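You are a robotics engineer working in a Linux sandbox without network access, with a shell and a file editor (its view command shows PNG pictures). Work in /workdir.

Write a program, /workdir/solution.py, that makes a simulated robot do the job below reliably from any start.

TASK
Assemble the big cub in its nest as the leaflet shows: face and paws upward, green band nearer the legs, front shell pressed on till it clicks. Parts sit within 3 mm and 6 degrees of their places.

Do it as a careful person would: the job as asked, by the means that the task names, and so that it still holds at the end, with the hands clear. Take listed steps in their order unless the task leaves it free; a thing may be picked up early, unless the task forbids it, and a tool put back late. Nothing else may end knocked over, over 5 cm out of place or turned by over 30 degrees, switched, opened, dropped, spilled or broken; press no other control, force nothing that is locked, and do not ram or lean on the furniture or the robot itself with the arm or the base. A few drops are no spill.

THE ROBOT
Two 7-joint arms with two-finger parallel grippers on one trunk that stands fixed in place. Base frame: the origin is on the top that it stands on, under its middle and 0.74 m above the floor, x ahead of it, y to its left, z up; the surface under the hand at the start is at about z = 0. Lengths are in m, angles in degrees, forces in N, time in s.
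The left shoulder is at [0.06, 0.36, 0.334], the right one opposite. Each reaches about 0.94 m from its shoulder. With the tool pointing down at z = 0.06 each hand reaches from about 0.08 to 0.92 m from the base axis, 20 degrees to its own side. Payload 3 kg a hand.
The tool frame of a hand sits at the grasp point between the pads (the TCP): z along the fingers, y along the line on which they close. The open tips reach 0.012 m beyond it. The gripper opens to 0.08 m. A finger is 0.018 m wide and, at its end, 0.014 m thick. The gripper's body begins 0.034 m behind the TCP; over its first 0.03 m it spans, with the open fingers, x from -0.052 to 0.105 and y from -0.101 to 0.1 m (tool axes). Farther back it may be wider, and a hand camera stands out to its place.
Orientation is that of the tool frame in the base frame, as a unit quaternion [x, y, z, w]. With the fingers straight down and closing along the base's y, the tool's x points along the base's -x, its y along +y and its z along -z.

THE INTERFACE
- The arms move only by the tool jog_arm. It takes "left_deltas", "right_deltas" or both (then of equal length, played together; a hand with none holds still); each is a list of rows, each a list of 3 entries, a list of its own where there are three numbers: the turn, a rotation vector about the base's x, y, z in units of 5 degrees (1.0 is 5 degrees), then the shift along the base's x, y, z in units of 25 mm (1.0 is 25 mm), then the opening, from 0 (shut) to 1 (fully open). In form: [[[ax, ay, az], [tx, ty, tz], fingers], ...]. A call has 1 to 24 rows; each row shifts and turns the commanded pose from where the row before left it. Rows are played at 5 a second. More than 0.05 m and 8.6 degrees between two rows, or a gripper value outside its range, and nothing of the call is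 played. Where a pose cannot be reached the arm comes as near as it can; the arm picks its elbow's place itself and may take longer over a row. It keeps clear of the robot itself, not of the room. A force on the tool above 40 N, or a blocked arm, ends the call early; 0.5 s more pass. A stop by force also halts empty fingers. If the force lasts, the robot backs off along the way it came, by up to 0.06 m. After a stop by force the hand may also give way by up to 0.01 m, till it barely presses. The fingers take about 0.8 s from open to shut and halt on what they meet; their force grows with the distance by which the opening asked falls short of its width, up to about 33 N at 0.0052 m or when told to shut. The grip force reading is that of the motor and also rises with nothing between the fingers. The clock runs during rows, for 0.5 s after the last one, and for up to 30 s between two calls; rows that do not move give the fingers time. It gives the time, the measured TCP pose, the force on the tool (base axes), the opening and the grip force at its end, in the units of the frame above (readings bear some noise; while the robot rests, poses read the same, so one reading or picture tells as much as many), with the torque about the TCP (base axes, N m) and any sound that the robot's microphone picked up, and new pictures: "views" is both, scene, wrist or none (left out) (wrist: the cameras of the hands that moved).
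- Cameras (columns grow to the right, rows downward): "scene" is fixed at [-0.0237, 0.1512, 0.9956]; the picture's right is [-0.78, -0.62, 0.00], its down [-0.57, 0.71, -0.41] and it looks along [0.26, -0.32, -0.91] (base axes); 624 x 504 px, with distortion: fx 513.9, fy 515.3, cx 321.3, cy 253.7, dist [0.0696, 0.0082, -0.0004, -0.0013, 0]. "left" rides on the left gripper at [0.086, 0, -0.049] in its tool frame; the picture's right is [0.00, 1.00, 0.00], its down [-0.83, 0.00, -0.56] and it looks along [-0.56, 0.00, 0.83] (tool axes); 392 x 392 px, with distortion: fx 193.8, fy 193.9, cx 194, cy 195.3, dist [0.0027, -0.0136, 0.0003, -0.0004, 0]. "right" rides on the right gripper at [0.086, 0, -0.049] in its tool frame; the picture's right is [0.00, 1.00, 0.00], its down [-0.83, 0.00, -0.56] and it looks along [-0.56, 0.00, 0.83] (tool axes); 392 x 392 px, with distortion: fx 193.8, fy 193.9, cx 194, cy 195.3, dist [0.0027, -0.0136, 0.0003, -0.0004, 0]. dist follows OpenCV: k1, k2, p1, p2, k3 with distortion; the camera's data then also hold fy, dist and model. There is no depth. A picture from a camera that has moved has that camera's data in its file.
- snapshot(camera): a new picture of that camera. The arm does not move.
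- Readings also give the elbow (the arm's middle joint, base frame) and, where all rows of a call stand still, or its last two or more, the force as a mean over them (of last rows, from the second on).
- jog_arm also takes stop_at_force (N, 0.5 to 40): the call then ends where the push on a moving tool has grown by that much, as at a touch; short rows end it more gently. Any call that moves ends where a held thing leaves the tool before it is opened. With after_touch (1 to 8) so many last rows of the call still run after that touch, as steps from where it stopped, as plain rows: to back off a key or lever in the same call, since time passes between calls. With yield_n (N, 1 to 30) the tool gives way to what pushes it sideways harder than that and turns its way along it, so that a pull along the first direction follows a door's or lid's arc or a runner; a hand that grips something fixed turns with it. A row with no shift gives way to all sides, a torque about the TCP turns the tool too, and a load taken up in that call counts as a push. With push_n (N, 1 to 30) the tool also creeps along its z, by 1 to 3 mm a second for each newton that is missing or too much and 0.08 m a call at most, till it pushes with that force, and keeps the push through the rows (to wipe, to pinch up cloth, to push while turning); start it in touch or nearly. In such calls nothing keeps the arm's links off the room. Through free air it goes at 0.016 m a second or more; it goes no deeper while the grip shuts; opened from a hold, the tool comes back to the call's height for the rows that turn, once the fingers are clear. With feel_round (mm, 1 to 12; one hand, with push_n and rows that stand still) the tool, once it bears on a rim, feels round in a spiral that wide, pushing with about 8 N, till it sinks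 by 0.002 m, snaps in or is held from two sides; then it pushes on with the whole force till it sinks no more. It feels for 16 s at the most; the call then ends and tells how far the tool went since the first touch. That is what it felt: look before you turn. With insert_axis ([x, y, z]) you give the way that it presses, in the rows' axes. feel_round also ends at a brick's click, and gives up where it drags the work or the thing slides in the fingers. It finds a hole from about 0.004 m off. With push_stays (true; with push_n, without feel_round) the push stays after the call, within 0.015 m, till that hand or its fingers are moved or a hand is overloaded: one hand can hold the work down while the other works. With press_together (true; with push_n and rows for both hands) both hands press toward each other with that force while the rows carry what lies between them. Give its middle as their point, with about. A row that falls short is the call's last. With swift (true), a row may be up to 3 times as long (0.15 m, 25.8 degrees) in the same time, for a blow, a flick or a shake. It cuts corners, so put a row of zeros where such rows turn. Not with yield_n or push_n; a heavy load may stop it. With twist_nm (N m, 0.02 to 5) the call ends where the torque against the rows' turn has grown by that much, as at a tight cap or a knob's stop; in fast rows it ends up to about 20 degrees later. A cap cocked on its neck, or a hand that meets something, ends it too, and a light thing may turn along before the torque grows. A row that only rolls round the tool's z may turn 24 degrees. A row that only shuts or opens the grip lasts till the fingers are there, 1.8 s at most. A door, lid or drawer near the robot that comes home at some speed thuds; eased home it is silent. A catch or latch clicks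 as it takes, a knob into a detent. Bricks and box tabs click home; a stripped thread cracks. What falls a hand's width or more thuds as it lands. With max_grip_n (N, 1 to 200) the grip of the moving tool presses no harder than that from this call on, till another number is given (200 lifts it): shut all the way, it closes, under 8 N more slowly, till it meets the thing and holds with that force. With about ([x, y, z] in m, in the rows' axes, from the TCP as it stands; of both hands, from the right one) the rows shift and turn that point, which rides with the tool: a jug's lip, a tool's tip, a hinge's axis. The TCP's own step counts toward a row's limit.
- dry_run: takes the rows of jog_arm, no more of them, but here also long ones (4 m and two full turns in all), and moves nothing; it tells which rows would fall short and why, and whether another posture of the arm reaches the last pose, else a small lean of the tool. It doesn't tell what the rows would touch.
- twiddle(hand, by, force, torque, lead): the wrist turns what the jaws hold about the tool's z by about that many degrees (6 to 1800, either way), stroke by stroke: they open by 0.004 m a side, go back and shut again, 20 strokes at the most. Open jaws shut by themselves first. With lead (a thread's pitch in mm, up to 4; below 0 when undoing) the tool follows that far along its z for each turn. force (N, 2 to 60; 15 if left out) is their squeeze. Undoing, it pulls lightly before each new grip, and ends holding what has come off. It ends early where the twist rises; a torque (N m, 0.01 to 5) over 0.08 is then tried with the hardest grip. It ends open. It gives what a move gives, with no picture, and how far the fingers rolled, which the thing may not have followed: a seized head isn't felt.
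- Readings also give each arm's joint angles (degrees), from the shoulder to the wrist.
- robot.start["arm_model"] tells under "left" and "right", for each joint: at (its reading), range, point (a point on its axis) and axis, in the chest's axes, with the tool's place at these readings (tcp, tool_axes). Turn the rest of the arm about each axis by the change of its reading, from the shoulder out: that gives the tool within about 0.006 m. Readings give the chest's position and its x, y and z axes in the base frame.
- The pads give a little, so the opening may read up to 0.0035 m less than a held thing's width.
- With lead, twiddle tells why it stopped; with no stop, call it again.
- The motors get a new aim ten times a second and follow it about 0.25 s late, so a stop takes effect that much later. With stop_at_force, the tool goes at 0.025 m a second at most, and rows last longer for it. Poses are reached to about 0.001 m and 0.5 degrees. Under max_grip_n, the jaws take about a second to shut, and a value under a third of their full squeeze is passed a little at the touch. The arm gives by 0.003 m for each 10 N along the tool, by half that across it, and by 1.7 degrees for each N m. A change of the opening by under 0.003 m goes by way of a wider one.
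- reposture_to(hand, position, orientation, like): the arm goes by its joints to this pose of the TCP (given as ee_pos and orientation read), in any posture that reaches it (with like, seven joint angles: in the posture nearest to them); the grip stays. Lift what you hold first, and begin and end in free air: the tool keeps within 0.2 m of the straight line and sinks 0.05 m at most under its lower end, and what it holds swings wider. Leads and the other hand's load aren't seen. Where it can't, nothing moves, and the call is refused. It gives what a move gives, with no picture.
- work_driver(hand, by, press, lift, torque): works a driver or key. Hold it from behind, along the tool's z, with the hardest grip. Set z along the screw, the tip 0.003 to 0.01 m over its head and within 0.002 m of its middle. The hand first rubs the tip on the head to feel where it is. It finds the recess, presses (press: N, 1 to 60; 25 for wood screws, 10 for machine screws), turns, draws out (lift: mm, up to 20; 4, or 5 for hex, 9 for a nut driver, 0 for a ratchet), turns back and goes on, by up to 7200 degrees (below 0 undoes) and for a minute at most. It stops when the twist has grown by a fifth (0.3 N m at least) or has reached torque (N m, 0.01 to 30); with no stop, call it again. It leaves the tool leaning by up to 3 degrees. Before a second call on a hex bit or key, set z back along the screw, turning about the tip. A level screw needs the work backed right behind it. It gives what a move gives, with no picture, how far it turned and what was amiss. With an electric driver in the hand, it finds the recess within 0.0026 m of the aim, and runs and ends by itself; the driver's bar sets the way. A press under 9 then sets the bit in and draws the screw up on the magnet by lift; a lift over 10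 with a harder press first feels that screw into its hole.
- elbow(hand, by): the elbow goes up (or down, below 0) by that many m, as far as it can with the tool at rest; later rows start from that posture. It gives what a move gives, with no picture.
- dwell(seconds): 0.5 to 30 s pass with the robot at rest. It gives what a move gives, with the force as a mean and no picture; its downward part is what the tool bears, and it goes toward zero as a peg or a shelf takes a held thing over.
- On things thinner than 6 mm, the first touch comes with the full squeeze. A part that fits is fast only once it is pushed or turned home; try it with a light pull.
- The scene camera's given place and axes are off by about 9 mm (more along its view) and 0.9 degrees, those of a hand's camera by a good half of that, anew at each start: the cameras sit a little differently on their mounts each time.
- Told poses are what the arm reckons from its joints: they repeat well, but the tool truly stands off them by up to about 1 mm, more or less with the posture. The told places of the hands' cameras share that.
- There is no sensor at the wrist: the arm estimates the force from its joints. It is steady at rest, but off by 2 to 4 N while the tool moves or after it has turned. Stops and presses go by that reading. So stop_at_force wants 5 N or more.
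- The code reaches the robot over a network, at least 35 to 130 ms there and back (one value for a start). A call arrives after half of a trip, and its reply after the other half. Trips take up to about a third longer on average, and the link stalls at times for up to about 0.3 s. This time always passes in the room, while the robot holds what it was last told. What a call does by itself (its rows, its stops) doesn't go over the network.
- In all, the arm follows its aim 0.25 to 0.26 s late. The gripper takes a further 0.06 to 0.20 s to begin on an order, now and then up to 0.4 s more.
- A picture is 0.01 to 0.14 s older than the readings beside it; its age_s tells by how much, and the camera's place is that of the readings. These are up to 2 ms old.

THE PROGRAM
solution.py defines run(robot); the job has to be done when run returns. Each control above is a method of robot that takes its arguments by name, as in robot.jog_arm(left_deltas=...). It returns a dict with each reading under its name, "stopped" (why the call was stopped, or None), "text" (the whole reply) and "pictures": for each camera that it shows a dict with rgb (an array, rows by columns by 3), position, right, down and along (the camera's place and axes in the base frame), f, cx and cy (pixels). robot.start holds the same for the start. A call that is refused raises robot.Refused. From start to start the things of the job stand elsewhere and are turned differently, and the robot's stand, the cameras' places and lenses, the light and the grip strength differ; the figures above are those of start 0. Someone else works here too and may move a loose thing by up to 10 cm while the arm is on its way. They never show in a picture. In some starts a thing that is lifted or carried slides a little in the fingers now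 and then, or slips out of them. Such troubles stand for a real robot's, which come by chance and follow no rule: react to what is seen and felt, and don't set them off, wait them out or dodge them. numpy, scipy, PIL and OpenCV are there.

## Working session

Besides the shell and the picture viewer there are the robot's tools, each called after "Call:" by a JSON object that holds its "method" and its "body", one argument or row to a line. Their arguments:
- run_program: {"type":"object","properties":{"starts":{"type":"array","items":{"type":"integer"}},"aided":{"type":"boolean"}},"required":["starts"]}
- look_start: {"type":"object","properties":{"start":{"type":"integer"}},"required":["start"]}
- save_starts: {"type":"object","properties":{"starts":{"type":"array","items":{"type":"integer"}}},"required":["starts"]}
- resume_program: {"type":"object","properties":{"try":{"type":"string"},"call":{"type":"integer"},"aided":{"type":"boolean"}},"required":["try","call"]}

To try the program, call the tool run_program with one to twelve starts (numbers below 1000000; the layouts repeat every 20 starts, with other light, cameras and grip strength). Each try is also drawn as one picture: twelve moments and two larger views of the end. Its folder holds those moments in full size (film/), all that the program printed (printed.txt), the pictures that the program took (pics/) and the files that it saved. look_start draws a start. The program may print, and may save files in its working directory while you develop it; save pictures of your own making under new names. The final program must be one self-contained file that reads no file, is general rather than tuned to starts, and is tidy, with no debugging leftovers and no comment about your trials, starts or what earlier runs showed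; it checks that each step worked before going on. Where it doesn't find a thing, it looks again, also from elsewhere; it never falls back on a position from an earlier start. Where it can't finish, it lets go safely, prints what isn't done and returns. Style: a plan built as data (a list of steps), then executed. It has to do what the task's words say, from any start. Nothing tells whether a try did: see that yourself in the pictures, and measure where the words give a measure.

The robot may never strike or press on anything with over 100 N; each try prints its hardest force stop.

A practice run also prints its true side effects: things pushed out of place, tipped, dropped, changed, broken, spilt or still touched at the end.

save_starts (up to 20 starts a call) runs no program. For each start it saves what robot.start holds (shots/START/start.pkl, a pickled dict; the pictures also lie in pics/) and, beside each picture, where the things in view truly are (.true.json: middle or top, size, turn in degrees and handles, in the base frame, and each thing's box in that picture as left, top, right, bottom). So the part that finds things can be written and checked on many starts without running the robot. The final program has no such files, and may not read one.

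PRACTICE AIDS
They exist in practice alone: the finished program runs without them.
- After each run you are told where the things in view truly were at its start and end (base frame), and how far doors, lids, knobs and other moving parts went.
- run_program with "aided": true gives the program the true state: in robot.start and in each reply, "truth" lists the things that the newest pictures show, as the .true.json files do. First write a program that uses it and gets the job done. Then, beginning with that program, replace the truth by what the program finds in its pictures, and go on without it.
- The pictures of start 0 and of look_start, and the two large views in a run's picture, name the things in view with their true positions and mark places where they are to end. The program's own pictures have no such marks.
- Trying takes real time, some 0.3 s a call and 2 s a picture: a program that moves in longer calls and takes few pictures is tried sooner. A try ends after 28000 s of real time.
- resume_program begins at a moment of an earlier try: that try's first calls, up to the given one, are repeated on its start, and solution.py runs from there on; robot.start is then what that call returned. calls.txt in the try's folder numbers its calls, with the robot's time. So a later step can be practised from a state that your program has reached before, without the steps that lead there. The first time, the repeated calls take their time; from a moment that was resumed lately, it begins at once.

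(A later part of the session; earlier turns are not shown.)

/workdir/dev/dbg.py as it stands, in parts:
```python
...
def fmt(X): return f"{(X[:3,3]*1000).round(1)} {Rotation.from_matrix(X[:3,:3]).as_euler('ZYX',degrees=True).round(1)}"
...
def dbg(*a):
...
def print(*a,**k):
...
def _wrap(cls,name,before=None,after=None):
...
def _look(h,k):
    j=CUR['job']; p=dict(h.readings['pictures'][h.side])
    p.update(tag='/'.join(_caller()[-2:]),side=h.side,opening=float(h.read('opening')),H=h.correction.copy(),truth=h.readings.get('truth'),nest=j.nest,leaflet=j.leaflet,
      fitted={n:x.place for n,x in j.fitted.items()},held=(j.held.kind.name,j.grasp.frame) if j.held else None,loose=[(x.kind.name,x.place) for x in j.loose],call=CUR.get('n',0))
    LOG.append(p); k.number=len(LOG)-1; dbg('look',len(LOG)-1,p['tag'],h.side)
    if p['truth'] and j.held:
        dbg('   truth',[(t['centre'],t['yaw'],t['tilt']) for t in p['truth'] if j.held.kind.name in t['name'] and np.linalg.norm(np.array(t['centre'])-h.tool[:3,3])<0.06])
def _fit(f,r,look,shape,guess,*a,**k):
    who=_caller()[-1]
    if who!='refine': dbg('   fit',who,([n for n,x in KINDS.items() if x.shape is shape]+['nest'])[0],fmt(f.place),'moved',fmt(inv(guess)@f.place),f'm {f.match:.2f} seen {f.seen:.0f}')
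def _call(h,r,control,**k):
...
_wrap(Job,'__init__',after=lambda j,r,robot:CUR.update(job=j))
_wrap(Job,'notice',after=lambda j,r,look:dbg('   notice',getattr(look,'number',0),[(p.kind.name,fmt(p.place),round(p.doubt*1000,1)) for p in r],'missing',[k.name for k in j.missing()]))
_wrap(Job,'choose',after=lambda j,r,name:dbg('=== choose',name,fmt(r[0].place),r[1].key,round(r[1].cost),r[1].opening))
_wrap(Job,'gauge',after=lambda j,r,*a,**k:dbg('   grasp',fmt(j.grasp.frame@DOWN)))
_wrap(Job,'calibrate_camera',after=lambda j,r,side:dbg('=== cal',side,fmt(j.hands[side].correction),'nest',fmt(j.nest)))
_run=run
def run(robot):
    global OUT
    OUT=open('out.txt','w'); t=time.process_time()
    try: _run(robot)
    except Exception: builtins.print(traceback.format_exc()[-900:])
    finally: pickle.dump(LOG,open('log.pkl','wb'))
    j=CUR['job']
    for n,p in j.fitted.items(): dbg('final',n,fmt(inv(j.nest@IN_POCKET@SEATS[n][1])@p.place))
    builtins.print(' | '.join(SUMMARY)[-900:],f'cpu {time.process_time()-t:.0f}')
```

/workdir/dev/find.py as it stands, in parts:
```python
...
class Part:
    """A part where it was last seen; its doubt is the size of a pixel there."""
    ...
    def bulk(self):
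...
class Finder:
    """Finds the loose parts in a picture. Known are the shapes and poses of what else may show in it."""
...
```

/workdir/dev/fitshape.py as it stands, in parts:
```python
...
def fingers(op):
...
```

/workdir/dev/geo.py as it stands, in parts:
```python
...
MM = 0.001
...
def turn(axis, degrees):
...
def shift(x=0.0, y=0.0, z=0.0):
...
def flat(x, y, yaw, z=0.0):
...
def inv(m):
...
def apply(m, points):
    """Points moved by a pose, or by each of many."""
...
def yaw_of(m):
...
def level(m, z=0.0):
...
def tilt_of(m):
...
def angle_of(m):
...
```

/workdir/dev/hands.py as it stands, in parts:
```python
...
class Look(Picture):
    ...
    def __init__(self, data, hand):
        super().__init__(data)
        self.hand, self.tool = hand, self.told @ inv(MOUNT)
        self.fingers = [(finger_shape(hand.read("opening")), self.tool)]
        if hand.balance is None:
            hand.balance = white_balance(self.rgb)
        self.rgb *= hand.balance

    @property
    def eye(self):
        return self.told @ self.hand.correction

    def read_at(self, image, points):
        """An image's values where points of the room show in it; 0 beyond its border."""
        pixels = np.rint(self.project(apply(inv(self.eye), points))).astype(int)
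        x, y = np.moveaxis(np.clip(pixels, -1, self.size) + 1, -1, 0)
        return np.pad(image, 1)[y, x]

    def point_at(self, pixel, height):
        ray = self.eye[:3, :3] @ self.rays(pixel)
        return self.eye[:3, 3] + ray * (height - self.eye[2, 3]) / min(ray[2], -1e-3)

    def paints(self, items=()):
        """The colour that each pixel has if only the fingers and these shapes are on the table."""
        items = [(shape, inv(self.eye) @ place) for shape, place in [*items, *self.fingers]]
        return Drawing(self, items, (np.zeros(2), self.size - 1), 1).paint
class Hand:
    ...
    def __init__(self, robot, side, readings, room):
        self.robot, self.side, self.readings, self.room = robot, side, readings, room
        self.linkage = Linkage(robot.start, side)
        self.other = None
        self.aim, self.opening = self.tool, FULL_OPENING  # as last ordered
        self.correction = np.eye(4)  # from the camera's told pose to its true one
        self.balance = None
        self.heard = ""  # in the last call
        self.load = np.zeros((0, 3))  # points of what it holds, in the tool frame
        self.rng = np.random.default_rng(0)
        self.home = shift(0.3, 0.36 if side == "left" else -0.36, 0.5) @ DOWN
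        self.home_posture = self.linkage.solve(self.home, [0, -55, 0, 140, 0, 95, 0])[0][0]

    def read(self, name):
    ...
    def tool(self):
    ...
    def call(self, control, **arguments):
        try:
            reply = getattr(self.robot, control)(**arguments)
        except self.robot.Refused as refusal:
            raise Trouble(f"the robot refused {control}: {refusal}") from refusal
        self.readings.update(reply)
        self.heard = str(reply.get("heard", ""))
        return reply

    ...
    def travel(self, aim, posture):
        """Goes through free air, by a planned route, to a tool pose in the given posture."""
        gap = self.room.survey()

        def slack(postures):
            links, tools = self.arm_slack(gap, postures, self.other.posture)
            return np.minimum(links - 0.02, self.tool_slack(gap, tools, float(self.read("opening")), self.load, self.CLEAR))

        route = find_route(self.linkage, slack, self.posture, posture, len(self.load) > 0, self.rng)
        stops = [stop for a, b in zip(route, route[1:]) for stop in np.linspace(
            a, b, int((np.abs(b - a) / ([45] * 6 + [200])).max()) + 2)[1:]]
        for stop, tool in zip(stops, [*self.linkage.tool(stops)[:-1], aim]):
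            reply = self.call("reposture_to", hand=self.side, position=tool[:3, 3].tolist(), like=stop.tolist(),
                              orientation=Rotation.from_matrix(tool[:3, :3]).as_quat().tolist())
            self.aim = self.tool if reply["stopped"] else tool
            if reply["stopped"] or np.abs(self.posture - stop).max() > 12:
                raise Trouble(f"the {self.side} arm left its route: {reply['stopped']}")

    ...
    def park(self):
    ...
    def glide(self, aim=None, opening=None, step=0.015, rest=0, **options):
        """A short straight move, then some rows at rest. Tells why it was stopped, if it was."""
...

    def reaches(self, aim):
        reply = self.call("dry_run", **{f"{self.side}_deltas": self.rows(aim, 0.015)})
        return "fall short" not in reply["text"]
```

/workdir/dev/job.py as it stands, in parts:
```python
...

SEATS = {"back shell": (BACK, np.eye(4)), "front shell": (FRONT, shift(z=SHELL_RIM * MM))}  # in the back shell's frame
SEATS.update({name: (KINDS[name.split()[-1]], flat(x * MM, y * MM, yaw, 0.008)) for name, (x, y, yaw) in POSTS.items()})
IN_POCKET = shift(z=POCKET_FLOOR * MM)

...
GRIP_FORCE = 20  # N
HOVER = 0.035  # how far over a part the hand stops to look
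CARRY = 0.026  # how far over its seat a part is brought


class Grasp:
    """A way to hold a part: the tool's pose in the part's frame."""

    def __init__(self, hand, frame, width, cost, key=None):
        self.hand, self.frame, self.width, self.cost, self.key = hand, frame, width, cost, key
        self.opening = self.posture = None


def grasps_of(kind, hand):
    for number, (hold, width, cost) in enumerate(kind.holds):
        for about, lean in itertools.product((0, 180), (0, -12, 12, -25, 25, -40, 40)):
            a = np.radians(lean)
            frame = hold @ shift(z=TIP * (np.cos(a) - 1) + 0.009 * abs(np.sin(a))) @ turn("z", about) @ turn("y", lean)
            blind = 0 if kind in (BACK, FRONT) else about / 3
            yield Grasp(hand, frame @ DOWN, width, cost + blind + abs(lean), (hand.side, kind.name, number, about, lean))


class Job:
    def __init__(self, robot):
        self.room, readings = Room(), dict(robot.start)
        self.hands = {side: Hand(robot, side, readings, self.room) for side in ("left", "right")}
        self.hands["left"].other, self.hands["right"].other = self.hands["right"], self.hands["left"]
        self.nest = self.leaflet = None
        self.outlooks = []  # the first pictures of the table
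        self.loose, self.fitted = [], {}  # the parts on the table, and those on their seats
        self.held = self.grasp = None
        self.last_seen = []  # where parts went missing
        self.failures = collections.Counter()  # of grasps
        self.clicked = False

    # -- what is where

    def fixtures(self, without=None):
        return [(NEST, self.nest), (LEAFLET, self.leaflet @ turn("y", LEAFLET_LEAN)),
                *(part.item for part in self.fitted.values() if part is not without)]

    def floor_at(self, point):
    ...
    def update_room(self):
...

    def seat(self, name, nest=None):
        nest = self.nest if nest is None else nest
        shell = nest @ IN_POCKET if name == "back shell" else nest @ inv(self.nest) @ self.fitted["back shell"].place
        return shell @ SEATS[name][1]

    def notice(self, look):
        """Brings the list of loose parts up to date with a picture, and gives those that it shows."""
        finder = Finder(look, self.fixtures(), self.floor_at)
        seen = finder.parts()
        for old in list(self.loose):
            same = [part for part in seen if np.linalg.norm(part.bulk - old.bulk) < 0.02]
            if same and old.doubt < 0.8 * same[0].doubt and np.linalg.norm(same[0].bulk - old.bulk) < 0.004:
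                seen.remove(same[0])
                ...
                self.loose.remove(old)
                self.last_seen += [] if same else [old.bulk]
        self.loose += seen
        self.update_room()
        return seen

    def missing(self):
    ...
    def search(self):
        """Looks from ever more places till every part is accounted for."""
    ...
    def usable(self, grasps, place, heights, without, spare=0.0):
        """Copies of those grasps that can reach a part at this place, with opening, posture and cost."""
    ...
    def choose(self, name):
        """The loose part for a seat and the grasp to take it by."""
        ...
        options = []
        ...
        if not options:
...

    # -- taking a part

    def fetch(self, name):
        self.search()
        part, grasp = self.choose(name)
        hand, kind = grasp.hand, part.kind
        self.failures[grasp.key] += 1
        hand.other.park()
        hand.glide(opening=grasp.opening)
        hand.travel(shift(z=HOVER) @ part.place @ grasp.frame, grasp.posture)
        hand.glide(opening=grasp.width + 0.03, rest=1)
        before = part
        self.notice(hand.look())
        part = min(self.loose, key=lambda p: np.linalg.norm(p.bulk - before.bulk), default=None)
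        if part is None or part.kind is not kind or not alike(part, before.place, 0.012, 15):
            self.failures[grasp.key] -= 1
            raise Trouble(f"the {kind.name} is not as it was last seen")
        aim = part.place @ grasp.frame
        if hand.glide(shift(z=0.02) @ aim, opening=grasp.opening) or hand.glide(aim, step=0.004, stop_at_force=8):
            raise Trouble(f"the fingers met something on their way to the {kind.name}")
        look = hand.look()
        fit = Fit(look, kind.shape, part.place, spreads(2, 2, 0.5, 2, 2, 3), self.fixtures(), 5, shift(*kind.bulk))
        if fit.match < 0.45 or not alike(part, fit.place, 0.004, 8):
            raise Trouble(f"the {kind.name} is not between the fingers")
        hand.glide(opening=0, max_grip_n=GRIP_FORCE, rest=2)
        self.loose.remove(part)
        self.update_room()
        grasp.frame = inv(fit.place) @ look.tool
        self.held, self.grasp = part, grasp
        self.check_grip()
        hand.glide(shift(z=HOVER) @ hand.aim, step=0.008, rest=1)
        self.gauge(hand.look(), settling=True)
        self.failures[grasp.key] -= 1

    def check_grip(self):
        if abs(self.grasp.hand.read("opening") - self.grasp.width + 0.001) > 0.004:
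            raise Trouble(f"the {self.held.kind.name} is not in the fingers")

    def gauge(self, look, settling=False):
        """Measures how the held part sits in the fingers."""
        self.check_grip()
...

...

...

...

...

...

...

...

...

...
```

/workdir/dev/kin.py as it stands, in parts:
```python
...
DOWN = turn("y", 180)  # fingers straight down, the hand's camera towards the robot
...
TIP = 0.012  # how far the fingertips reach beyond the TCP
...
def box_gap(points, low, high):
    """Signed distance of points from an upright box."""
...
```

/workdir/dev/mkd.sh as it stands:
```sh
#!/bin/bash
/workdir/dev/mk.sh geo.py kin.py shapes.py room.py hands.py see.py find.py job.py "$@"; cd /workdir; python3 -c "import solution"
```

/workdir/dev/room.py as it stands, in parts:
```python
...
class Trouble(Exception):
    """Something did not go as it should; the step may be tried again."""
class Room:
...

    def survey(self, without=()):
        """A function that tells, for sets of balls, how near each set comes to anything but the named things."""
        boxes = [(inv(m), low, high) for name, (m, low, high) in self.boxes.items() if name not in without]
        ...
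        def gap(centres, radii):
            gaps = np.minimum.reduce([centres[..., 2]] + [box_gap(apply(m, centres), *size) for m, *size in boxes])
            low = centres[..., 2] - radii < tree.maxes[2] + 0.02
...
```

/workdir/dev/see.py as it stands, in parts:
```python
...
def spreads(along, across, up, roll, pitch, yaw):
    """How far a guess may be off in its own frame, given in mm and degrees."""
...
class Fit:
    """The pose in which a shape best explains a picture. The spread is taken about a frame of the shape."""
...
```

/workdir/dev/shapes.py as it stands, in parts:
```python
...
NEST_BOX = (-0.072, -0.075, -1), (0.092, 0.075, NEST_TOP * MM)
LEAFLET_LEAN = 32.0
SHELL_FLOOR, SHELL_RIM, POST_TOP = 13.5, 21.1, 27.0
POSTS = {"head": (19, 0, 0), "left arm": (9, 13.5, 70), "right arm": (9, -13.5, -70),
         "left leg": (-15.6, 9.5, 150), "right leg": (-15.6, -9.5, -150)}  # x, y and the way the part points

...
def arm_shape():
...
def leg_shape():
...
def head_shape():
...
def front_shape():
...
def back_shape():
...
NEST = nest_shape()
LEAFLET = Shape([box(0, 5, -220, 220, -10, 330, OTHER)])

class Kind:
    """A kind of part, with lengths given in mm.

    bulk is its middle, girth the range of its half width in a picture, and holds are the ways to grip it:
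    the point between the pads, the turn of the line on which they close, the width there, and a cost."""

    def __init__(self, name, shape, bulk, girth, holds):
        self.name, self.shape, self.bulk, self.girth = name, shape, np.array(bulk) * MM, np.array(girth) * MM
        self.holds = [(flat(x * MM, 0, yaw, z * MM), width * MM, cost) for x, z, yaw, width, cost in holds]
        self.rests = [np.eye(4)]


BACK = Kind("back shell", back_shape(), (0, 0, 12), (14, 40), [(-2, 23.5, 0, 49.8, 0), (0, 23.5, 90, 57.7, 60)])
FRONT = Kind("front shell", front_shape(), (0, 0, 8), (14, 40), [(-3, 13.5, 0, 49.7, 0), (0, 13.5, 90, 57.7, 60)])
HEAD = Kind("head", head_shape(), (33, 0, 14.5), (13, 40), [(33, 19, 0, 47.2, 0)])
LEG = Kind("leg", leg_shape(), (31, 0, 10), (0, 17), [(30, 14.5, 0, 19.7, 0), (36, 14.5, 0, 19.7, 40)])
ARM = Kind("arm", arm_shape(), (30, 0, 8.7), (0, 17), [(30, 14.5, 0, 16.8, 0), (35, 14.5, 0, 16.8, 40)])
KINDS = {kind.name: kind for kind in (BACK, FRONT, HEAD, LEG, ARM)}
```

```bash
cd /workdir/dev && python3 - <<'EOF'
s=open('shapes.py').read()
a=s.index('class Kind:')
s=s[:a]+'''class Kind:
    """A kind of part, with lengths given in mm.

    bulk is its middle, girth the range of its half width in a picture, roll how many degrees it may roll as the
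    pads shut on it, and holds are the ways to grip it: the point between the pads, the turn of the line on which
    they close, the width there, and a cost."""

    def __init__(self, name, shape, bulk, girth, roll, holds):
        self.name, self.shape, self.roll = name, shape, roll
        self.bulk, self.girth = np.array(bulk) * MM, np.array(girth) * MM
        self.holds = [(flat(x * MM, 0, yaw, z * MM), width * MM, cost) for x, z, yaw, width, cost in holds]
        self.rests = [np.eye(4)]


BACK = Kind("back shell", back_shape(), (0, 0, 12), (14, 40), 0.5, [(-2, 23.5, 0, 49.8, 0), (0, 23.5, 90, 57.7, 60)])
FRONT = Kind("front shell", front_shape(), (0, 0, 8), (14, 40), 1, [(-3, 13.5, 0, 49.7, 0), (0, 13.5, 90, 57.7, 60)])
HEAD = Kind("head", head_shape(), (33, 0, 14.5), (13, 40), 2, [(33, 19, 0, 47.2, 0)])
LEG = Kind("leg", leg_shape(), (31, 0, 10), (0, 17), 3, [(30, 14.5, 0, 19.7, 0), (36, 14.5, 0, 19.7, 40)])
ARM = Kind("arm", arm_shape(), (30, 0, 8.7), (0, 17), 6, [(30, 14.5, 0, 16.8, 0), (35, 14.5, 0, 16.8, 40)])
KINDS = {kind.name: kind for kind in (BACK, FRONT, HEAD, LEG, ARM)}
'''
open('shapes.py','w').write(s)

s=open('hands.py').read()
s=s.replace('''        self.heard = ""  # in the last call
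''','''        self.heard = ""  # all sounds since this was last cleared
''')
s=s.replace('''self.heard = str(reply.get("heard", ""))''','''self.heard += str(reply.get("heard") or "")''')
s=s[:s.index('\n    def reaches(')]
s=s.replace('''        gap = self.room.survey()

        def slack(postures):''','''        gap = self.room.survey(floor=0.03)

        def slack(postures):''')
open('hands.py','w').write(s)

s=open('room.py').read()
s=s.replace('''    def survey(self, without=()):
        """A function that tells, for sets of balls, how near each set comes to anything but the named things."""''','''    def survey(self, without=(), floor=0.0):
        """A function that tells, for sets of balls, how near each set comes to anything but the named things."""''')
s=s.replace("np.minimum.reduce([centres[..., 2]] + [","np.minimum.reduce([centres[..., 2] - floor] + [")
open('room.py','w').write(s)

s=open('job.py').read()
a=s.index('class Grasp:'); b=s.index('class Job:')
s=s[:a]+'''class Grasp:
    """A way to hold a part. Frame is the tool's pose, and pinch where the pads meet it, both in the part's frame."""

    def __init__(self, hand, frame, pinch, width, cost, key):
        self.hand, self.frame, self.pinch, self.width, self.cost, self.key = hand, frame, pinch, width, cost, key
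        self.opening = self.posture = None


def grasps_of(kind, hand):
    for number, (hold, width, cost) in enumerate(kind.holds):
        for about, lean in itertools.product((0, 180), (0, -12, 12, -25, 25, -40, 40)):
            a = np.radians(lean)
            frame = hold @ shift(z=TIP * (np.cos(a) - 1) + 0.009 * abs(np.sin(a))) @ turn("z", about) @ turn("y", lean)
            blind = 0 if kind in (BACK, FRONT) else about / 3
            yield Grasp(hand, frame @ DOWN, level(hold, kind.bulk[2]), width, cost + blind + abs(lean),
                        (hand.side, kind.name, number, about, lean))


'''+s[b:]
s=s.replace('''        self.failures = collections.Counter()  # of grasps
        self.clicked = False
''','''        self.trying, self.failures = None, collections.Counter()  # of grasps
''')
s=s.replace('''    def fixtures(self, without=None):
        return [(NEST, self.nest), (LEAFLET, self.leaflet @ turn("y", LEAFLET_LEAN)),
                *(part.item for part in self.fitted.values() if part is not without)]
''','''    @property
    def clicked(self):
        return any("snap" in hand.heard for hand in self.hands.values())

    def scene(self, *without):
        """The shapes and poses of all that is known, the nest first, but for some parts."""
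        parts = [*self.fitted.values(), *self.loose, *([self.held] if self.held else [])]
        return [(NEST, self.nest), (LEAFLET, self.leaflet @ turn("y", LEAFLET_LEAN)),
                *(part.item for part in parts if part not in without)]
''')
s=s.replace('''    def seat(self, name, nest=None):
        nest = self.nest if nest is None else nest
        shell = nest @ IN_POCKET if name == "back shell" else nest @ inv(self.nest) @ self.fitted["back shell"].place
        return shell @ SEATS[name][1]
''','''    def seat(self, name):
        """Where a part belongs. Limbs and the head share out any skew of the back shell in the nest."""
        if name == "back shell":
            return self.nest @ IN_POCKET
        skew = 0 if name == "front shell" else self.skew("back shell")
        return self.fitted["back shell"].place @ SEATS[name][1] @ turn("z", -skew / 2)

    def skew(self, name):
        return yaw_of(inv(self.seat(name)) @ self.fitted[name].place)

    def seated(self, name, part):
        error = inv(self.seat(name)) @ part.place
        return part.kind is SEATS[name][0] and np.linalg.norm(error[:3, 3]) < 0.0028 and tilt_of(error) < 7 and \\
            abs(yaw_of(error)) < 14

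    def sight_nest(self, look):
        """Moves the nest, with all that is in it, to where this picture shows it: each arm reckons a little off."""
        fit = Fit(look, NEST, self.nest, spreads(1.5, 1.5, 1, 0.1, 0.1, 0.5), self.scene()[1:], 5)
        if fit.match > 0.5:
            step = level(fit.place, fit.place[2, 3]) @ inv(self.nest)
            self.nest = step @ self.nest
            for part in self.fitted.values():
                part.place = step @ part.place
''')
s=s.replace("finder = Finder(look, self.fixtures(), self.floor_at)","finder = Finder(look, self.scene(*self.loose), self.floor_at, self.loose)")
s=s.replace('''        self.loose += seen
        self.update_room()
        return seen
''','''        self.loose += seen
        self.update_room()
        return seen
''')
a=s.index('    # -- taking a part')
s=s[:a]+'''    # -- taking a part

    def hover(self, part, grasp):
        """Goes over a part and gives a picture of it."""
        hand, self.trying = grasp.hand, grasp.key
        hand.other.park()
        hand.glide(opening=grasp.opening)
        hand.travel(shift(z=HOVER) @ part.place @ grasp.frame, grasp.posture)
        hand.glide(opening=grasp.width + 0.03, rest=1)
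        return hand.look()

    def grip(self, part, grasp):
        """Goes down round a part and shuts the fingers on it."""
        hand, kind, aim = grasp.hand, part.kind, part.place @ grasp.frame
        if hand.glide(shift(z=0.02) @ aim, opening=grasp.opening) or hand.glide(aim, step=0.004, stop_at_force=8):
            raise Trouble(f"the fingers met something on their way to the {kind.name}")
        look = hand.look()
        fit = Fit(look, kind.shape, part.place, spreads(2, 2, 0.5, 1, 1, 3), self.scene(part), 6, shift(*kind.bulk))
        if fit.match < 0.45 or not alike(part, fit.place, 0.004, 8):
            self.forget(part)
            raise Trouble(f"the {kind.name} is not between the fingers")
        part.place = fit.place
        aside = (inv(look.tool) @ part.place @ grasp.pinch)[1, 3]
        if abs(aside) > 0.4 * MM:
            hand.glide(hand.aim @ shift(y=aside), rest=1)
        hand.glide(opening=0, max_grip_n=GRIP_FORCE, rest=2)
        grasp.frame = inv(part.place) @ hand.tool
        grasp.frame = grasp.frame @ shift(y=(inv(grasp.frame) @ grasp.pinch)[1, 3])
        self.unlist(part)
        self.held, self.grasp = part, grasp
        self.check_grip()

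    def unlist(self, part):
        self.loose = [other for other in self.loose if other is not part]
        self.fitted = {name: other for name, other in self.fitted.items() if other is not part}
        self.update_room()

    def forget(self, part):
        self.unlist(part)
        self.last_seen.append(part.bulk)

    def fetch(self, name):
        before, grasp = self.choose(name)
        self.notice(self.hover(before, grasp))
        part = min(self.loose, key=lambda p: np.linalg.norm(p.bulk - before.bulk), default=None)
        if part is None or part.kind is not before.kind or not alike(part, before.place, 0.012, 15):
            self.trying = None
            raise Trouble(f"the {before.kind.name} is not as it was last seen")
        self.grip(part, grasp)
        grasp.hand.glide(shift(z=HOVER) @ grasp.hand.aim, step=0.008, rest=1)
        self.gauge(grasp.hand.look(), settling=True)

    def gripping(self):
        return abs(self.grasp.hand.read("opening") - self.grasp.width + 0.001) < 0.004

    def check_grip(self):
        if not self.gripping():
            raise Trouble(f"the {self.held.kind.name} is not in the fingers")

    def gauge(self, look, settling=False):
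        """Measures how the held part sits in the fingers."""
        self.check_grip()
        part, grasp, others = self.held, self.grasp, self.scene(self.held)
        shape, pinch, guess = part.kind.shape, grasp.pinch, look.tool @ inv(grasp.frame)
        loosely = spreads(1, 0.2, 1, part.kind.roll, 2, 0.5 + part.kind.roll / 8)
        fit = Fit(look, shape, guess, loosely if settling else spreads(0.4, 0.1, 0.4, 0.3, 1, 0.2), others,
                  4 if settling else 2.5, pinch)
        if fit.match < 0.75:
            slid = max((Fit(look, shape, guess @ pinch @ slide @ inv(pinch), loosely * (3, 1, 3, 1, 3, 1), others, 6, pinch)
                        for slide in SLIDES), key=lambda f: f.match)
            fit = slid if slid.match > fit.match + 0.15 else fit
        if fit.match < 0.35:
            raise Trouble(f"cannot see how the {part.kind.name} sits in the fingers")
        part.place, grasp.frame = fit.place, inv(fit.place) @ look.tool
        grasp.hand.load = apply(inv(grasp.frame), shape.sketch)

    # -- putting it in

    def sight_seat(self, name, look):
        self.sight_nest(look)
        if name != "back shell":
            shell = self.fitted["back shell"]
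            fit = Fit(look, BACK.shape, shell.place, spreads(0.5, 0.5, 0.1, 0.1, 0.1, 0.7), self.scene(shell), 3)
            shell.place = level(fit.place, self.seat("back shell")[2, 3]) if fit.match > 0.4 else shell.place
        return self.seat(name)

    def deliver(self, name):
        part, grasp, hand = self.held, self.grasp, self.grasp.hand
        reach = self.usable([grasp], self.seat(name), (CARRY, 0), (), -0.0015) if part.kind is SEATS[name][0] else []
        if not reach or self.failures[grasp.key] > 2:
            return self.set_aside()
        self.trying = grasp.key
        hand.travel(shift(z=CARRY) @ self.seat(name) @ grasp.frame, reach[0].posture)
        hand.glide(rest=1)
        for height in (0.016, 0.009, 0.009):
            look = hand.look()
            self.gauge(look)
            seat = self.sight_seat(name, look)
            if hand.glide(seat @ shift(z=height) @ inv(part.place) @ hand.aim, step=0.004, rest=2, stop_at_force=10):
                raise Trouble(f"the {part.kind.name} did not get to its seat")
        self.lower(0.009, press=name == "front shell")
        self.gauge(hand.look(), settling=True)
        if not alike(part, seat, 0.0035, 10) and not self.clicked:
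            raise Trouble(f"the {part.kind.name} does not go down onto its seat")
        self.fitted[name], part.place = part, seat
        self.inspect(self.release(reach[0].opening))
        if name not in self.fitted:
            raise Trouble(f"the {name} did not stay on its seat")

    def lower(self, depth, press=False):
        """Lowers the held part till it bears, or presses it home."""
        hand = self.grasp.hand
        top, idle = hand.aim, hand.read("ft_force")[2]
        for down in depth + np.r_[-5, -2, 0:12 if press else 2] * MM:
            hand.glide(shift(z=-down) @ top, step=0.004, rest=2)
            self.check_grip()
            if hand.read("ft_force")[2] - idle > (4 if not press else 8 if self.clicked else 25):
                break

    def release(self, opening):
        """Lets go, rises, and gives a picture from there."""
        hand = self.grasp.hand
        hand.glide(opening=opening, rest=2)
        hand.load, self.held, self.grasp = hand.load[:0], None, None
        hand.glide(shift(z=HOVER) @ hand.aim, step=0.008)
        hand.glide(opening=opening + 0.03, rest=1)
        return hand.look()

    def inspect(self, look):
        """Measures in a picture how the parts put in so far lie, and strikes off those that are not on their seats."""
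        self.sight_nest(look)
        for name in [name for name in SEATS if name in self.fitted]:
            part = self.fitted[name]
            spread = spreads(0.7, 0.7, 0.3, 0.5, 0.5, 2) if part.kind is BACK else spreads(0.7, 0.7, 1, 2, 2, 3)
            fit = Fit(look, part.kind.shape, part.place, spread, self.scene(part), 5)
            if fit.seen < 60:
                continue
            if fit.match > 0.4:
                part.place = fit.place
            if not self.clicked and (fit.match <= 0.4 or not self.seated(name, part)):
                print(f"the {name} is off its seat")
                self.forget(part)
                break
            if part.kind is BACK:
                part.place = level(part.place, self.seat(name)[2, 3])
        self.update_room()

    def set_aside(self):
        """Puts the held part down on a free patch of the table."""
        part, grasp, hand = self.held, self.grasp, self.grasp.hand
        spots = np.mgrid[0.2:self.leaflet[0, 3] - 0.07:0.02, -0.28:0.29:0.02, 0:1].reshape(3, -1).T
        free = np.minimum.reduce([box_gap(apply(inv(self.nest), spots), *NEST_BOX) - 0.02,
                                  *(np.linalg.norm(spots - p.bulk, axis=1) - 0.035 for p in self.loose)])
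        order = np.argsort(0.05 * np.linalg.norm(spots - (0.3, 0, 0), axis=1) - np.minimum(free, 0.06))
        for spot in spots[order[free[order] > 0.04]][:40:4]:
            places = [flat(*spot[:2], yaw) @ shift(*-part.kind.bulk[:2]) for yaw in range(0, 360, 45)]
            options = [(g, place) for place in places for g in self.usable([grasp], place, (HOVER, 0), (), -0.0015)]
            if options:
                reach, place = min(options, key=lambda option: option[0].cost)
                hand.travel(shift(z=HOVER) @ place @ grasp.frame, reach.posture)
                hand.glide(rest=1)
                self.gauge(hand.look())
                hand.glide(shift(z=0.009) @ place @ inv(part.place) @ hand.aim, step=0.004, rest=2, stop_at_force=10)
                self.lower(0.009)
                part.place, part.doubt = place, 1
                self.loose.append(part)
                return self.notice(self.release(reach.opening))
        raise Trouble(f"found no room to put the {part.kind.name} down")

    def fit(self, name):
        """Puts a part on its seat, after any earlier one that has come off again."""
        for _ in range(2 * len(SEATS)):
            empty = [seat for seat in list(SEATS)[:list(SEATS).index(name) + 1] if seat not in self.fitted]
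            if not empty:
                return
            if self.held is not None:
                self.deliver(empty[0])
                continue
            self.search()
            part = next((part for part in self.loose if self.seated(empty[0], part)), None)
            if part is None:
                self.fetch(empty[0])
            else:
                self.unlist(part)
                self.fitted[empty[0]] = part
        raise Trouble(f"the {name} is still not in")

    def straighten(self, name):
        """Turns a part on its seat till it points the right way."""
        part = self.fitted[name]
        grasps = [grasp for hand in self.hands.values() for grasp in grasps_of(part.kind, hand)]
        for grasp in self.usable(grasps, part.place, (HOVER, 0), [part])[:1]:
            self.inspect(self.hover(part, grasp))
            if name in self.fitted and abs(self.skew(name)) > 1.5:
                self.grip(part, grasp)
                self.fitted[name] = part
                step = part.place @ turn("z", -self.skew(name)) @ inv(part.place)
                grasp.hand.glide(step @ grasp.hand.aim, step=0.001, rest=2, stop_at_force=10)
                part.place = step @ part.place
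                self.inspect(self.release(grasp.opening))

    def true_up(self):
        for name in SEATS:
            for _ in range(2):
                if name in self.fitted and name != "front shell" and abs(self.skew(name)) > (2.5 if name == "back shell" else 3):
                    print(f"the {name} is turned by {self.skew(name):.1f} degrees")
                    self.straighten(name)

    def press_home(self):
        if not self.clicked:
            raise Trouble("no click")

    def stand_clear(self):
        for hand in self.hands.values():
            hand.park()

    def recover(self):
        """After trouble: finds out whether a part is still held, and brings the hands up."""
        self.failures[self.trying] += 1
        for hand in self.hands.values():
            hand.aim = hand.tool
        if self.held is not None:
            hand = self.grasp.hand
            hand.glide(rest=4)
            if not self.gripping():
                self.last_seen.append(hand.tool[:3, 3])
                self.notice(self.release(0.03))
        for hand in self.hands.values():
            if hand.aim[2, 3] < 0.05:
                hand.glide(shift(z=HOVER) @ hand.aim, step=0.008)


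def alike(part, place, distance, degrees):
    return (np.linalg.norm(part.bulk - apply(place, part.kind.bulk)) < distance
            and angle_of(inv(place) @ part.place) < degrees)


PLAN = [(Job.draw_back,), (Job.find_fixtures,), (Job.calibrate_camera, "right"), (Job.calibrate_camera, "left"),
        (Job.find_parts,), (Job.fit, "back shell"), (Job.true_up,), (Job.fit, "left leg"), (Job.fit, "right leg"),
        (Job.fit, "left arm"), (Job.fit, "right arm"), (Job.fit, "head"), (Job.true_up,), (Job.fit, "front shell"),
        (Job.press_home,), (Job.true_up,), (Job.stand_clear,)]
TRIES = 6


def run(robot):
    job = Job(robot)
    for number, (action, *arguments) in enumerate(PLAN):
        for _ in range(TRIES):
            try:
                action(job, *arguments)
                break
            except Trouble as trouble:
                print(trouble)
                with contextlib.suppress(Trouble):
                    job.recover()
        else:
            print("not done:", ", ".join(" ".join([a.__name__.replace("_", " "), *rest]) for a, *rest in PLAN[number:]))
            return
    print("the cub is assembled")
'''
a=s.index('SEATS = {'); b=s.index('IN_POCKET =')
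s=s[:a]+'''SEATS = {"back shell": (BACK, np.eye(4)),  # in the leaflet's order, and in the back shell's frame
         **{name: (KINDS[name.split()[-1]], flat(x * MM, y * MM, yaw, 0.008)) for name, (x, y, yaw) in POSTS.items()},
         "front shell": (FRONT, shift(z=SHELL_RIM * MM))}
'''+s[b:]
s=s.replace('''CARRY = 0.026  # how far over its seat a part is brought
''','''CARRY = 0.026  # how far over its seat a part is brought
SLIDES = [np.eye(4), *(m for k in (1, -1) for m in (shift(x=0.004 * k), shift(z=0.004 * k), turn("y", 12 * k)))]
''')
open('job.py','w').write(s)
s=open('shapes.py').read()
s=s.replace('''POSTS = {"head": (19, 0, 0), "left arm": (9, 13.5, 70), "right arm": (9, -13.5, -70),
         "left leg": (-15.6, 9.5, 150), "right leg": (-15.6, -9.5, -150)}  # x, y and the way the part points''','''POSTS = {"left leg": (-15.6, 9.5, 150), "right leg": (-15.6, -9.5, -150), "left arm": (9, 13.5, 70),
         "right arm": (9, -13.5, -70), "head": (19, 0, 0)}  # x, y and the way the part points''')
open('shapes.py','w').write(s)
s=open('dbg.py').read()
s=s.replace('''    if p['truth'] and j.held:''','''    for t in p['truth'] or ():
        if 'cub' in t['name'] and 'leaflet' not in t['name'] and 'nest' not in t['name'] or 'shell' in t['name']:
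            if t['tilt']>15 and not (j.held and np.linalg.norm(np.array(t['centre'])-h.tool[:3,3])<0.04): dbg('   TILTED',t['name'],t['centre'],t['yaw'],t['tilt'])
    if p['truth'] and j.held:''')
s=s.replace("    if who!='refine':","    if who not in('refine','sight_nest','find_nest','<genexpr>'):")
s=s.replace("_wrap(Job,'gauge',after=lambda j,r,*a,**k:dbg('   grasp',fmt(j.grasp.frame@DOWN)))","_wrap(Job,'gauge',after=lambda j,r,*a,**k:dbg('   grasp',fmt(j.grasp.frame@DOWN),'part',fmt(j.held.place)))\n_wrap(Job,'set_aside',before=lambda j:print('set aside'))")
s=s.replace("round(p.doubt*1000,1))","float(round(p.doubt*1000,1)))")
s=s.replace("_wrap(Job,'calibrate_camera',after=lambda j,r,side:","_wrap(Job,'calibrate_camera',after=lambda j,r,side:")
s=s.replace('''    for n,p in j.fitted.items(): dbg(''','''    SUMMARY.append('yaws '+' '.join(f"{yaw_of(inv(j.nest@IN_POCKET@SEATS[n][1])@p.place):.0f}" for n,p in j.fitted.items()))
    for n,p in j.fitted.items(): dbg(''')
open('dbg.py','w').write(s)
EOF
./mkd.sh dbg.py; grep -n "fixtures(" job.py
```

```text
139:    def find_fixtures(self):
146:            if len(self.outlooks) > 1 and self.nest is not None and self.set_fixtures():
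150:    def set_fixtures(self):
171:        if not self.set_fixtures():
```

```bash
cd /workdir/dev && python3 - <<'EOF'
s=open('job.py').read()
s=s.replace('''                self.forget(part)
                break
''','''                self.forget(part)
                self.loose += [Part(part.kind, part.place, 1)] if fit.match > 0.6 else []
                break
''')
s=s.replace('''            if not self.gripping():
                self.last_seen.append(hand.tool[:3, 3])
                self.notice(self.release(0.03))
''','''            if self.held in self.fitted.values():
                self.inspect(self.release(self.grasp.opening))
            elif not self.gripping():
                self.last_seen.append(hand.tool[:3, 3])
                self.notice(self.release(0.03))
''')
open('job.py','w').write(s)
EOF
./mkd.sh dbg.py
```

```text
(no output)
```

Call:
{"method": "run_program", "body": {
  "starts": [0,1,2,3,4,5],
  "aided": true
}}

```text
start 0: the program ran to its end; ended at 486 s after 285 calls; force stops 0; side effects: none; picture: runs/017_start0/film.png
truly, at the start (base frame, m): back shell middle [0.269, 0.138, 0.014], turned -148.0 degrees; big cub arm middle [0.404, 0.064, 0.009], turned -106.0 degrees; big cub arm middle [0.122, -0.251, 0.009], turned 173.0 degrees; big cub leg middle [0.342, -0.203, 0.014], turned 7.0 degrees; big cub leg middle [0.364, -0.286, 0.014], turned 27.0 degrees; big cub head middle [0.211, -0.186, 0.018], turned 117.0 degrees; front shell middle [0.391, 0.147, 0.009], turned -118.0 degrees; big cub leaflet middle [0.554, -0.072, 0.133], turned -88.0 degrees; top plate middle [0.345, -0.495, 0.007], turned -87.0 degrees; trial mould leaflet middle [0.539, -0.72, 0.133], turned -90.0 degrees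; cavity insert middle [0.255, -0.487, 0.011], turned -96.0 degrees; cavity insert middle [0.255, -0.555, 0.011], turned -82.0 degrees
truly, at the end (base frame, m): back shell middle [0.289, -0.019, 0.024], turned -90.0 degrees; big cub arm middle [0.404, 0.064, 0.009], turned -106.0 degrees; big cub arm middle [0.122, -0.251, 0.009], turned 173.0 degrees; big cub leg middle [0.31, -0.167, 0.008], turned -143.0 degrees; big cub leg middle [0.255, 0.0, 0.032], turned 60.0 degrees; big cub head middle [0.211, -0.186, 0.018], turned 117.0 degrees; front shell middle [0.391, 0.147, 0.009], turned -118.0 degrees; big cub leaflet middle [0.554, -0.072, 0.133], turned -88.0 degrees; cavity insert middle [0.255, -0.487, 0.011], turned -96.0 degrees; top plate middle [0.345, -0.495, 0.007], turned -87.0 degrees; cavity insert middle [0.255, -0.555, 0.011], turned -82.0 degrees
the right arm left its route: stopped (right hand): the held thing left the tool; the commanded pose is now th | the leg is not between the fingers | the leg is not between the fingers | the leg is not between the fingers | the leg is not between the fingers | the leg is not between the fingers | the leg is not between the fingers | not done: fit right leg, fit left arm, fit right arm, fit head, true up, fit front shell, press home, true up, | yaws 0 -0 cpu 127

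start 1: the program ran to its end; ended at 454 s after 281 calls; force stops 0; side effects: none; picture: runs/017_start1/film.png
truly, at the start (base frame, m): back shell middle [0.257, 0.204, 0.014], turned -46.0 degrees; big cub arm middle [0.277, -0.219, 0.009], turned -24.0 degrees; big cub arm middle [0.115, -0.084, 0.009], turned 39.0 degrees; big cub leg middle [0.199, -0.157, 0.014], turned 41.0 degrees; big cub leg middle [0.361, -0.16, 0.014], turned -87.0 degrees; big cub head middle [0.25, 0.318, 0.018], turned 89.0 degrees; front shell middle [0.362, 0.121, 0.009], turned -99.0 degrees; big cub leaflet middle [0.519, 0.067, 0.133], turned -89.0 degrees; top plate middle [0.295, -0.445, 0.007], turned -87.0 degrees
truly, at the end (base frame, m): back shell middle [0.241, 0.03, 0.024], turned -91.0 degrees; big cub arm middle [0.258, 0.063, 0.027], turned -23.0 degrees; big cub arm middle [0.257, -0.003, 0.027], turned -159.0 degrees; big cub leg middle [0.206, 0.01, 0.032], turned 118.0 degrees; big cub leg middle [0.206, 0.05, 0.032], turned 61.0 degrees; big cub head middle [0.286, 0.03, 0.036], turned -89.0 degrees; front shell middle [0.241, 0.03, 0.039], turned -91.0 degrees
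the head is turned by -3.5 degrees | the cub is assembled | yaws 1 1 -2 -2 1 -1 1 cpu 125

start 2: the program ran to its end; ended at 284 s after 176 calls; force stops 0; side effects: none; picture: runs/017_start2/film.png
truly, at the start (base frame, m): back shell middle [0.155, 0.099, 0.014], turned -65.0 degrees; big cub arm middle [0.223, -0.103, 0.009], turned 90.0 degrees; big cub arm middle [0.142, -0.016, 0.009], turned 113.0 degrees; big cub leg middle [0.36, -0.156, 0.014], turned 169.0 degrees; big cub leg middle [0.253, -0.251, 0.014], turned -128.0 degrees; front shell middle [0.379, 0.121, 0.009], turned 2.0 degrees; big cub leaflet middle [0.548, -0.095, 0.133], turned -83.0 degrees; top plate middle [0.345, -0.495, 0.007], turned -87.0 degrees
truly, at the end (base frame, m): back shell middle [0.29, -0.02, 0.024], turned -89.0 degrees; big cub arm middle [0.223, -0.103, 0.009], turned 90.0 degrees; big cub arm middle [0.306, 0.014, 0.027], turned -20.0 degrees; big cub leg middle [0.255, 0.0, 0.032], turned 60.0 degrees; big cub leg middle [0.256, -0.04, 0.032], turned 120.0 degrees; big cub head middle [0.279, 0.244, 0.018], turned 108.0 degrees; front shell middle [0.379, 0.121, 0.009], turned 2.0 degrees; big cub leaflet middle [0.548, -0.095, 0.133], turned -83.0 degrees
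found no arm that a hand can take | found no arm that a hand can take | found no arm that a hand can take | found no arm that a hand can take | found no arm that a hand can take | found no arm that a hand can take | not done: fit right arm, fit head, true up, fit front shell, press home, true up, stand clear | yaws 1 0 0 0 cpu 76

start 3: the program ran to its end; ended at 417 s after 271 calls; force stops 0; side effects: none; picture: runs/017_start3/film.png
truly, at the start (base frame, m): back shell middle [0.149, 0.113, 0.014], turned -91.0 degrees; big cub arm middle [0.271, -0.173, 0.009], turned 112.0 degrees; big cub arm middle [0.19, -0.062, 0.009], turned -103.0 degrees; big cub leg middle [0.342, -0.176, 0.014], turned 130.0 degrees; big cub leg middle [0.39, -0.301, 0.014], turned 134.0 degrees; big cub head middle [0.311, 0.31, 0.018], turned 167.0 degrees; front shell middle [0.365, 0.205, 0.009], turned -95.0 degrees; big cub leaflet middle [0.556, -0.021, 0.133], turned -101.0 degrees; top plate middle [0.345, -0.445, 0.007], turned -87.0 degrees
truly, at the end (base frame, m): back shell middle [0.29, 0.031, 0.024], turned -90.0 degrees; big cub arm middle [0.306, 0.064, 0.027], turned -20.0 degrees; big cub arm middle [0.307, -0.002, 0.027], turned -157.0 degrees; big cub leg middle [0.255, 0.051, 0.032], turned 61.0 degrees; big cub leg middle [0.255, 0.013, 0.032], turned 113.0 degrees; big cub head middle [0.335, 0.034, 0.036], turned -84.0 degrees; front shell middle [0.29, 0.031, 0.039], turned -90.0 degrees
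the cub is assembled | yaws 0 1 0 1 2 1 0 cpu 103

start 4: the program ran to its end; ended at 296 s after 196 calls; force stops 0; side effects: none; picture: runs/017_start4/film.png
truly, at the start (base frame, m): back shell middle [0.153, 0.162, 0.014], turned -81.0 degrees; big cub arm middle [0.152, -0.167, 0.009], turned 26.0 degrees; big cub arm middle [0.318, -0.062, 0.009], turned 67.0 degrees; big cub leg middle [0.308, -0.125, 0.014], turned 65.0 degrees; big cub leg middle [0.238, -0.125, 0.014], turned -89.0 degrees; big cub head middle [0.111, 0.012, 0.018], turned 156.0 degrees; front shell middle [0.319, 0.201, 0.009], turned -114.0 degrees; big cub leaflet middle [0.487, 0.09, 0.133], turned -91.0 degrees
truly, at the end (base frame, m): back shell middle [0.24, 0.03, 0.024], turned -90.0 degrees; big cub arm middle [0.257, 0.063, 0.027], turned -20.0 degrees; big cub arm middle [0.318, -0.062, 0.009], turned 67.0 degrees; big cub leg middle [0.206, 0.01, 0.032], turned 120.0 degrees; big cub leg middle [0.206, 0.051, 0.032], turned 59.0 degrees; big cub head middle [0.111, 0.012, 0.018], turned 156.0 degrees; front shell middle [0.319, 0.201, 0.009], turned -114.0 degrees; big cub leaflet middle [0.487, 0.09, 0.133], turned -91.0 degrees
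set aside | found no arm that a hand can take | found no arm that a hand can take | found no arm that a hand can take | found no arm that a hand can take | found no arm that a hand can take | found no arm that a hand can take | not done: fit right arm, fit head, true up, fit front shell, press home, true up, stand clear | yaws -0 -1 -1 -0 cpu 85

start 5: the program ran to its end; ended at 113 s after 68 calls; force stops 0; side effects: none; picture: runs/017_start5/film.png
truly, at the start (base frame, m): back shell middle [0.125, 0.179, 0.014], turned -89.0 degrees; big cub arm middle [0.087, -0.032, 0.009], turned 15.0 degrees; big cub leg middle [0.335, -0.112, 0.014], turned -135.0 degrees; big cub leg middle [0.376, -0.179, 0.014], turned -129.0 degrees; big cub head middle [0.201, 0.375, 0.018], turned 63.0 degrees; front shell middle [0.331, 0.187, 0.009], turned -96.0 degrees; big cub leaflet middle [0.507, 0.123, 0.133], turned -96.0 degrees; trial mould leaflet middle [0.489, -0.67, 0.133], turned -90.0 degrees
truly, at the end (base frame, m): back shell middle [0.125, 0.179, 0.014], turned -89.0 degrees; big cub arm middle [0.087, -0.032, 0.009], turned 15.0 degrees; big cub arm middle [0.224, -0.243, 0.009], turned 38.0 degrees; big cub leg middle [0.335, -0.112, 0.014], turned -135.0 degrees; big cub leg middle [0.376, -0.179, 0.014], turned -129.0 degrees; big cub head middle [0.201, 0.375, 0.018], turned 63.0 degrees; front shell middle [0.331, 0.187, 0.009], turned -96.0 degrees; big cub leaflet middle [0.507, 0.123, 0.133], turned -96.0 degrees
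the robot refused reposture_to: it found no way there; nothing moved | the robot refused reposture_to: it found no way there; nothing moved | the robot refused reposture_to: it found no way there; nothing moved | the robot refused reposture_to: it found no way there; nothing moved | the robot refused reposture_to: it found no way there; nothing moved | the left arm left its route: None | not done: fit back shell, true up, fit left leg, fit right leg, fit left arm, fit right arm, fit head, true up | yaws  cpu 34
```

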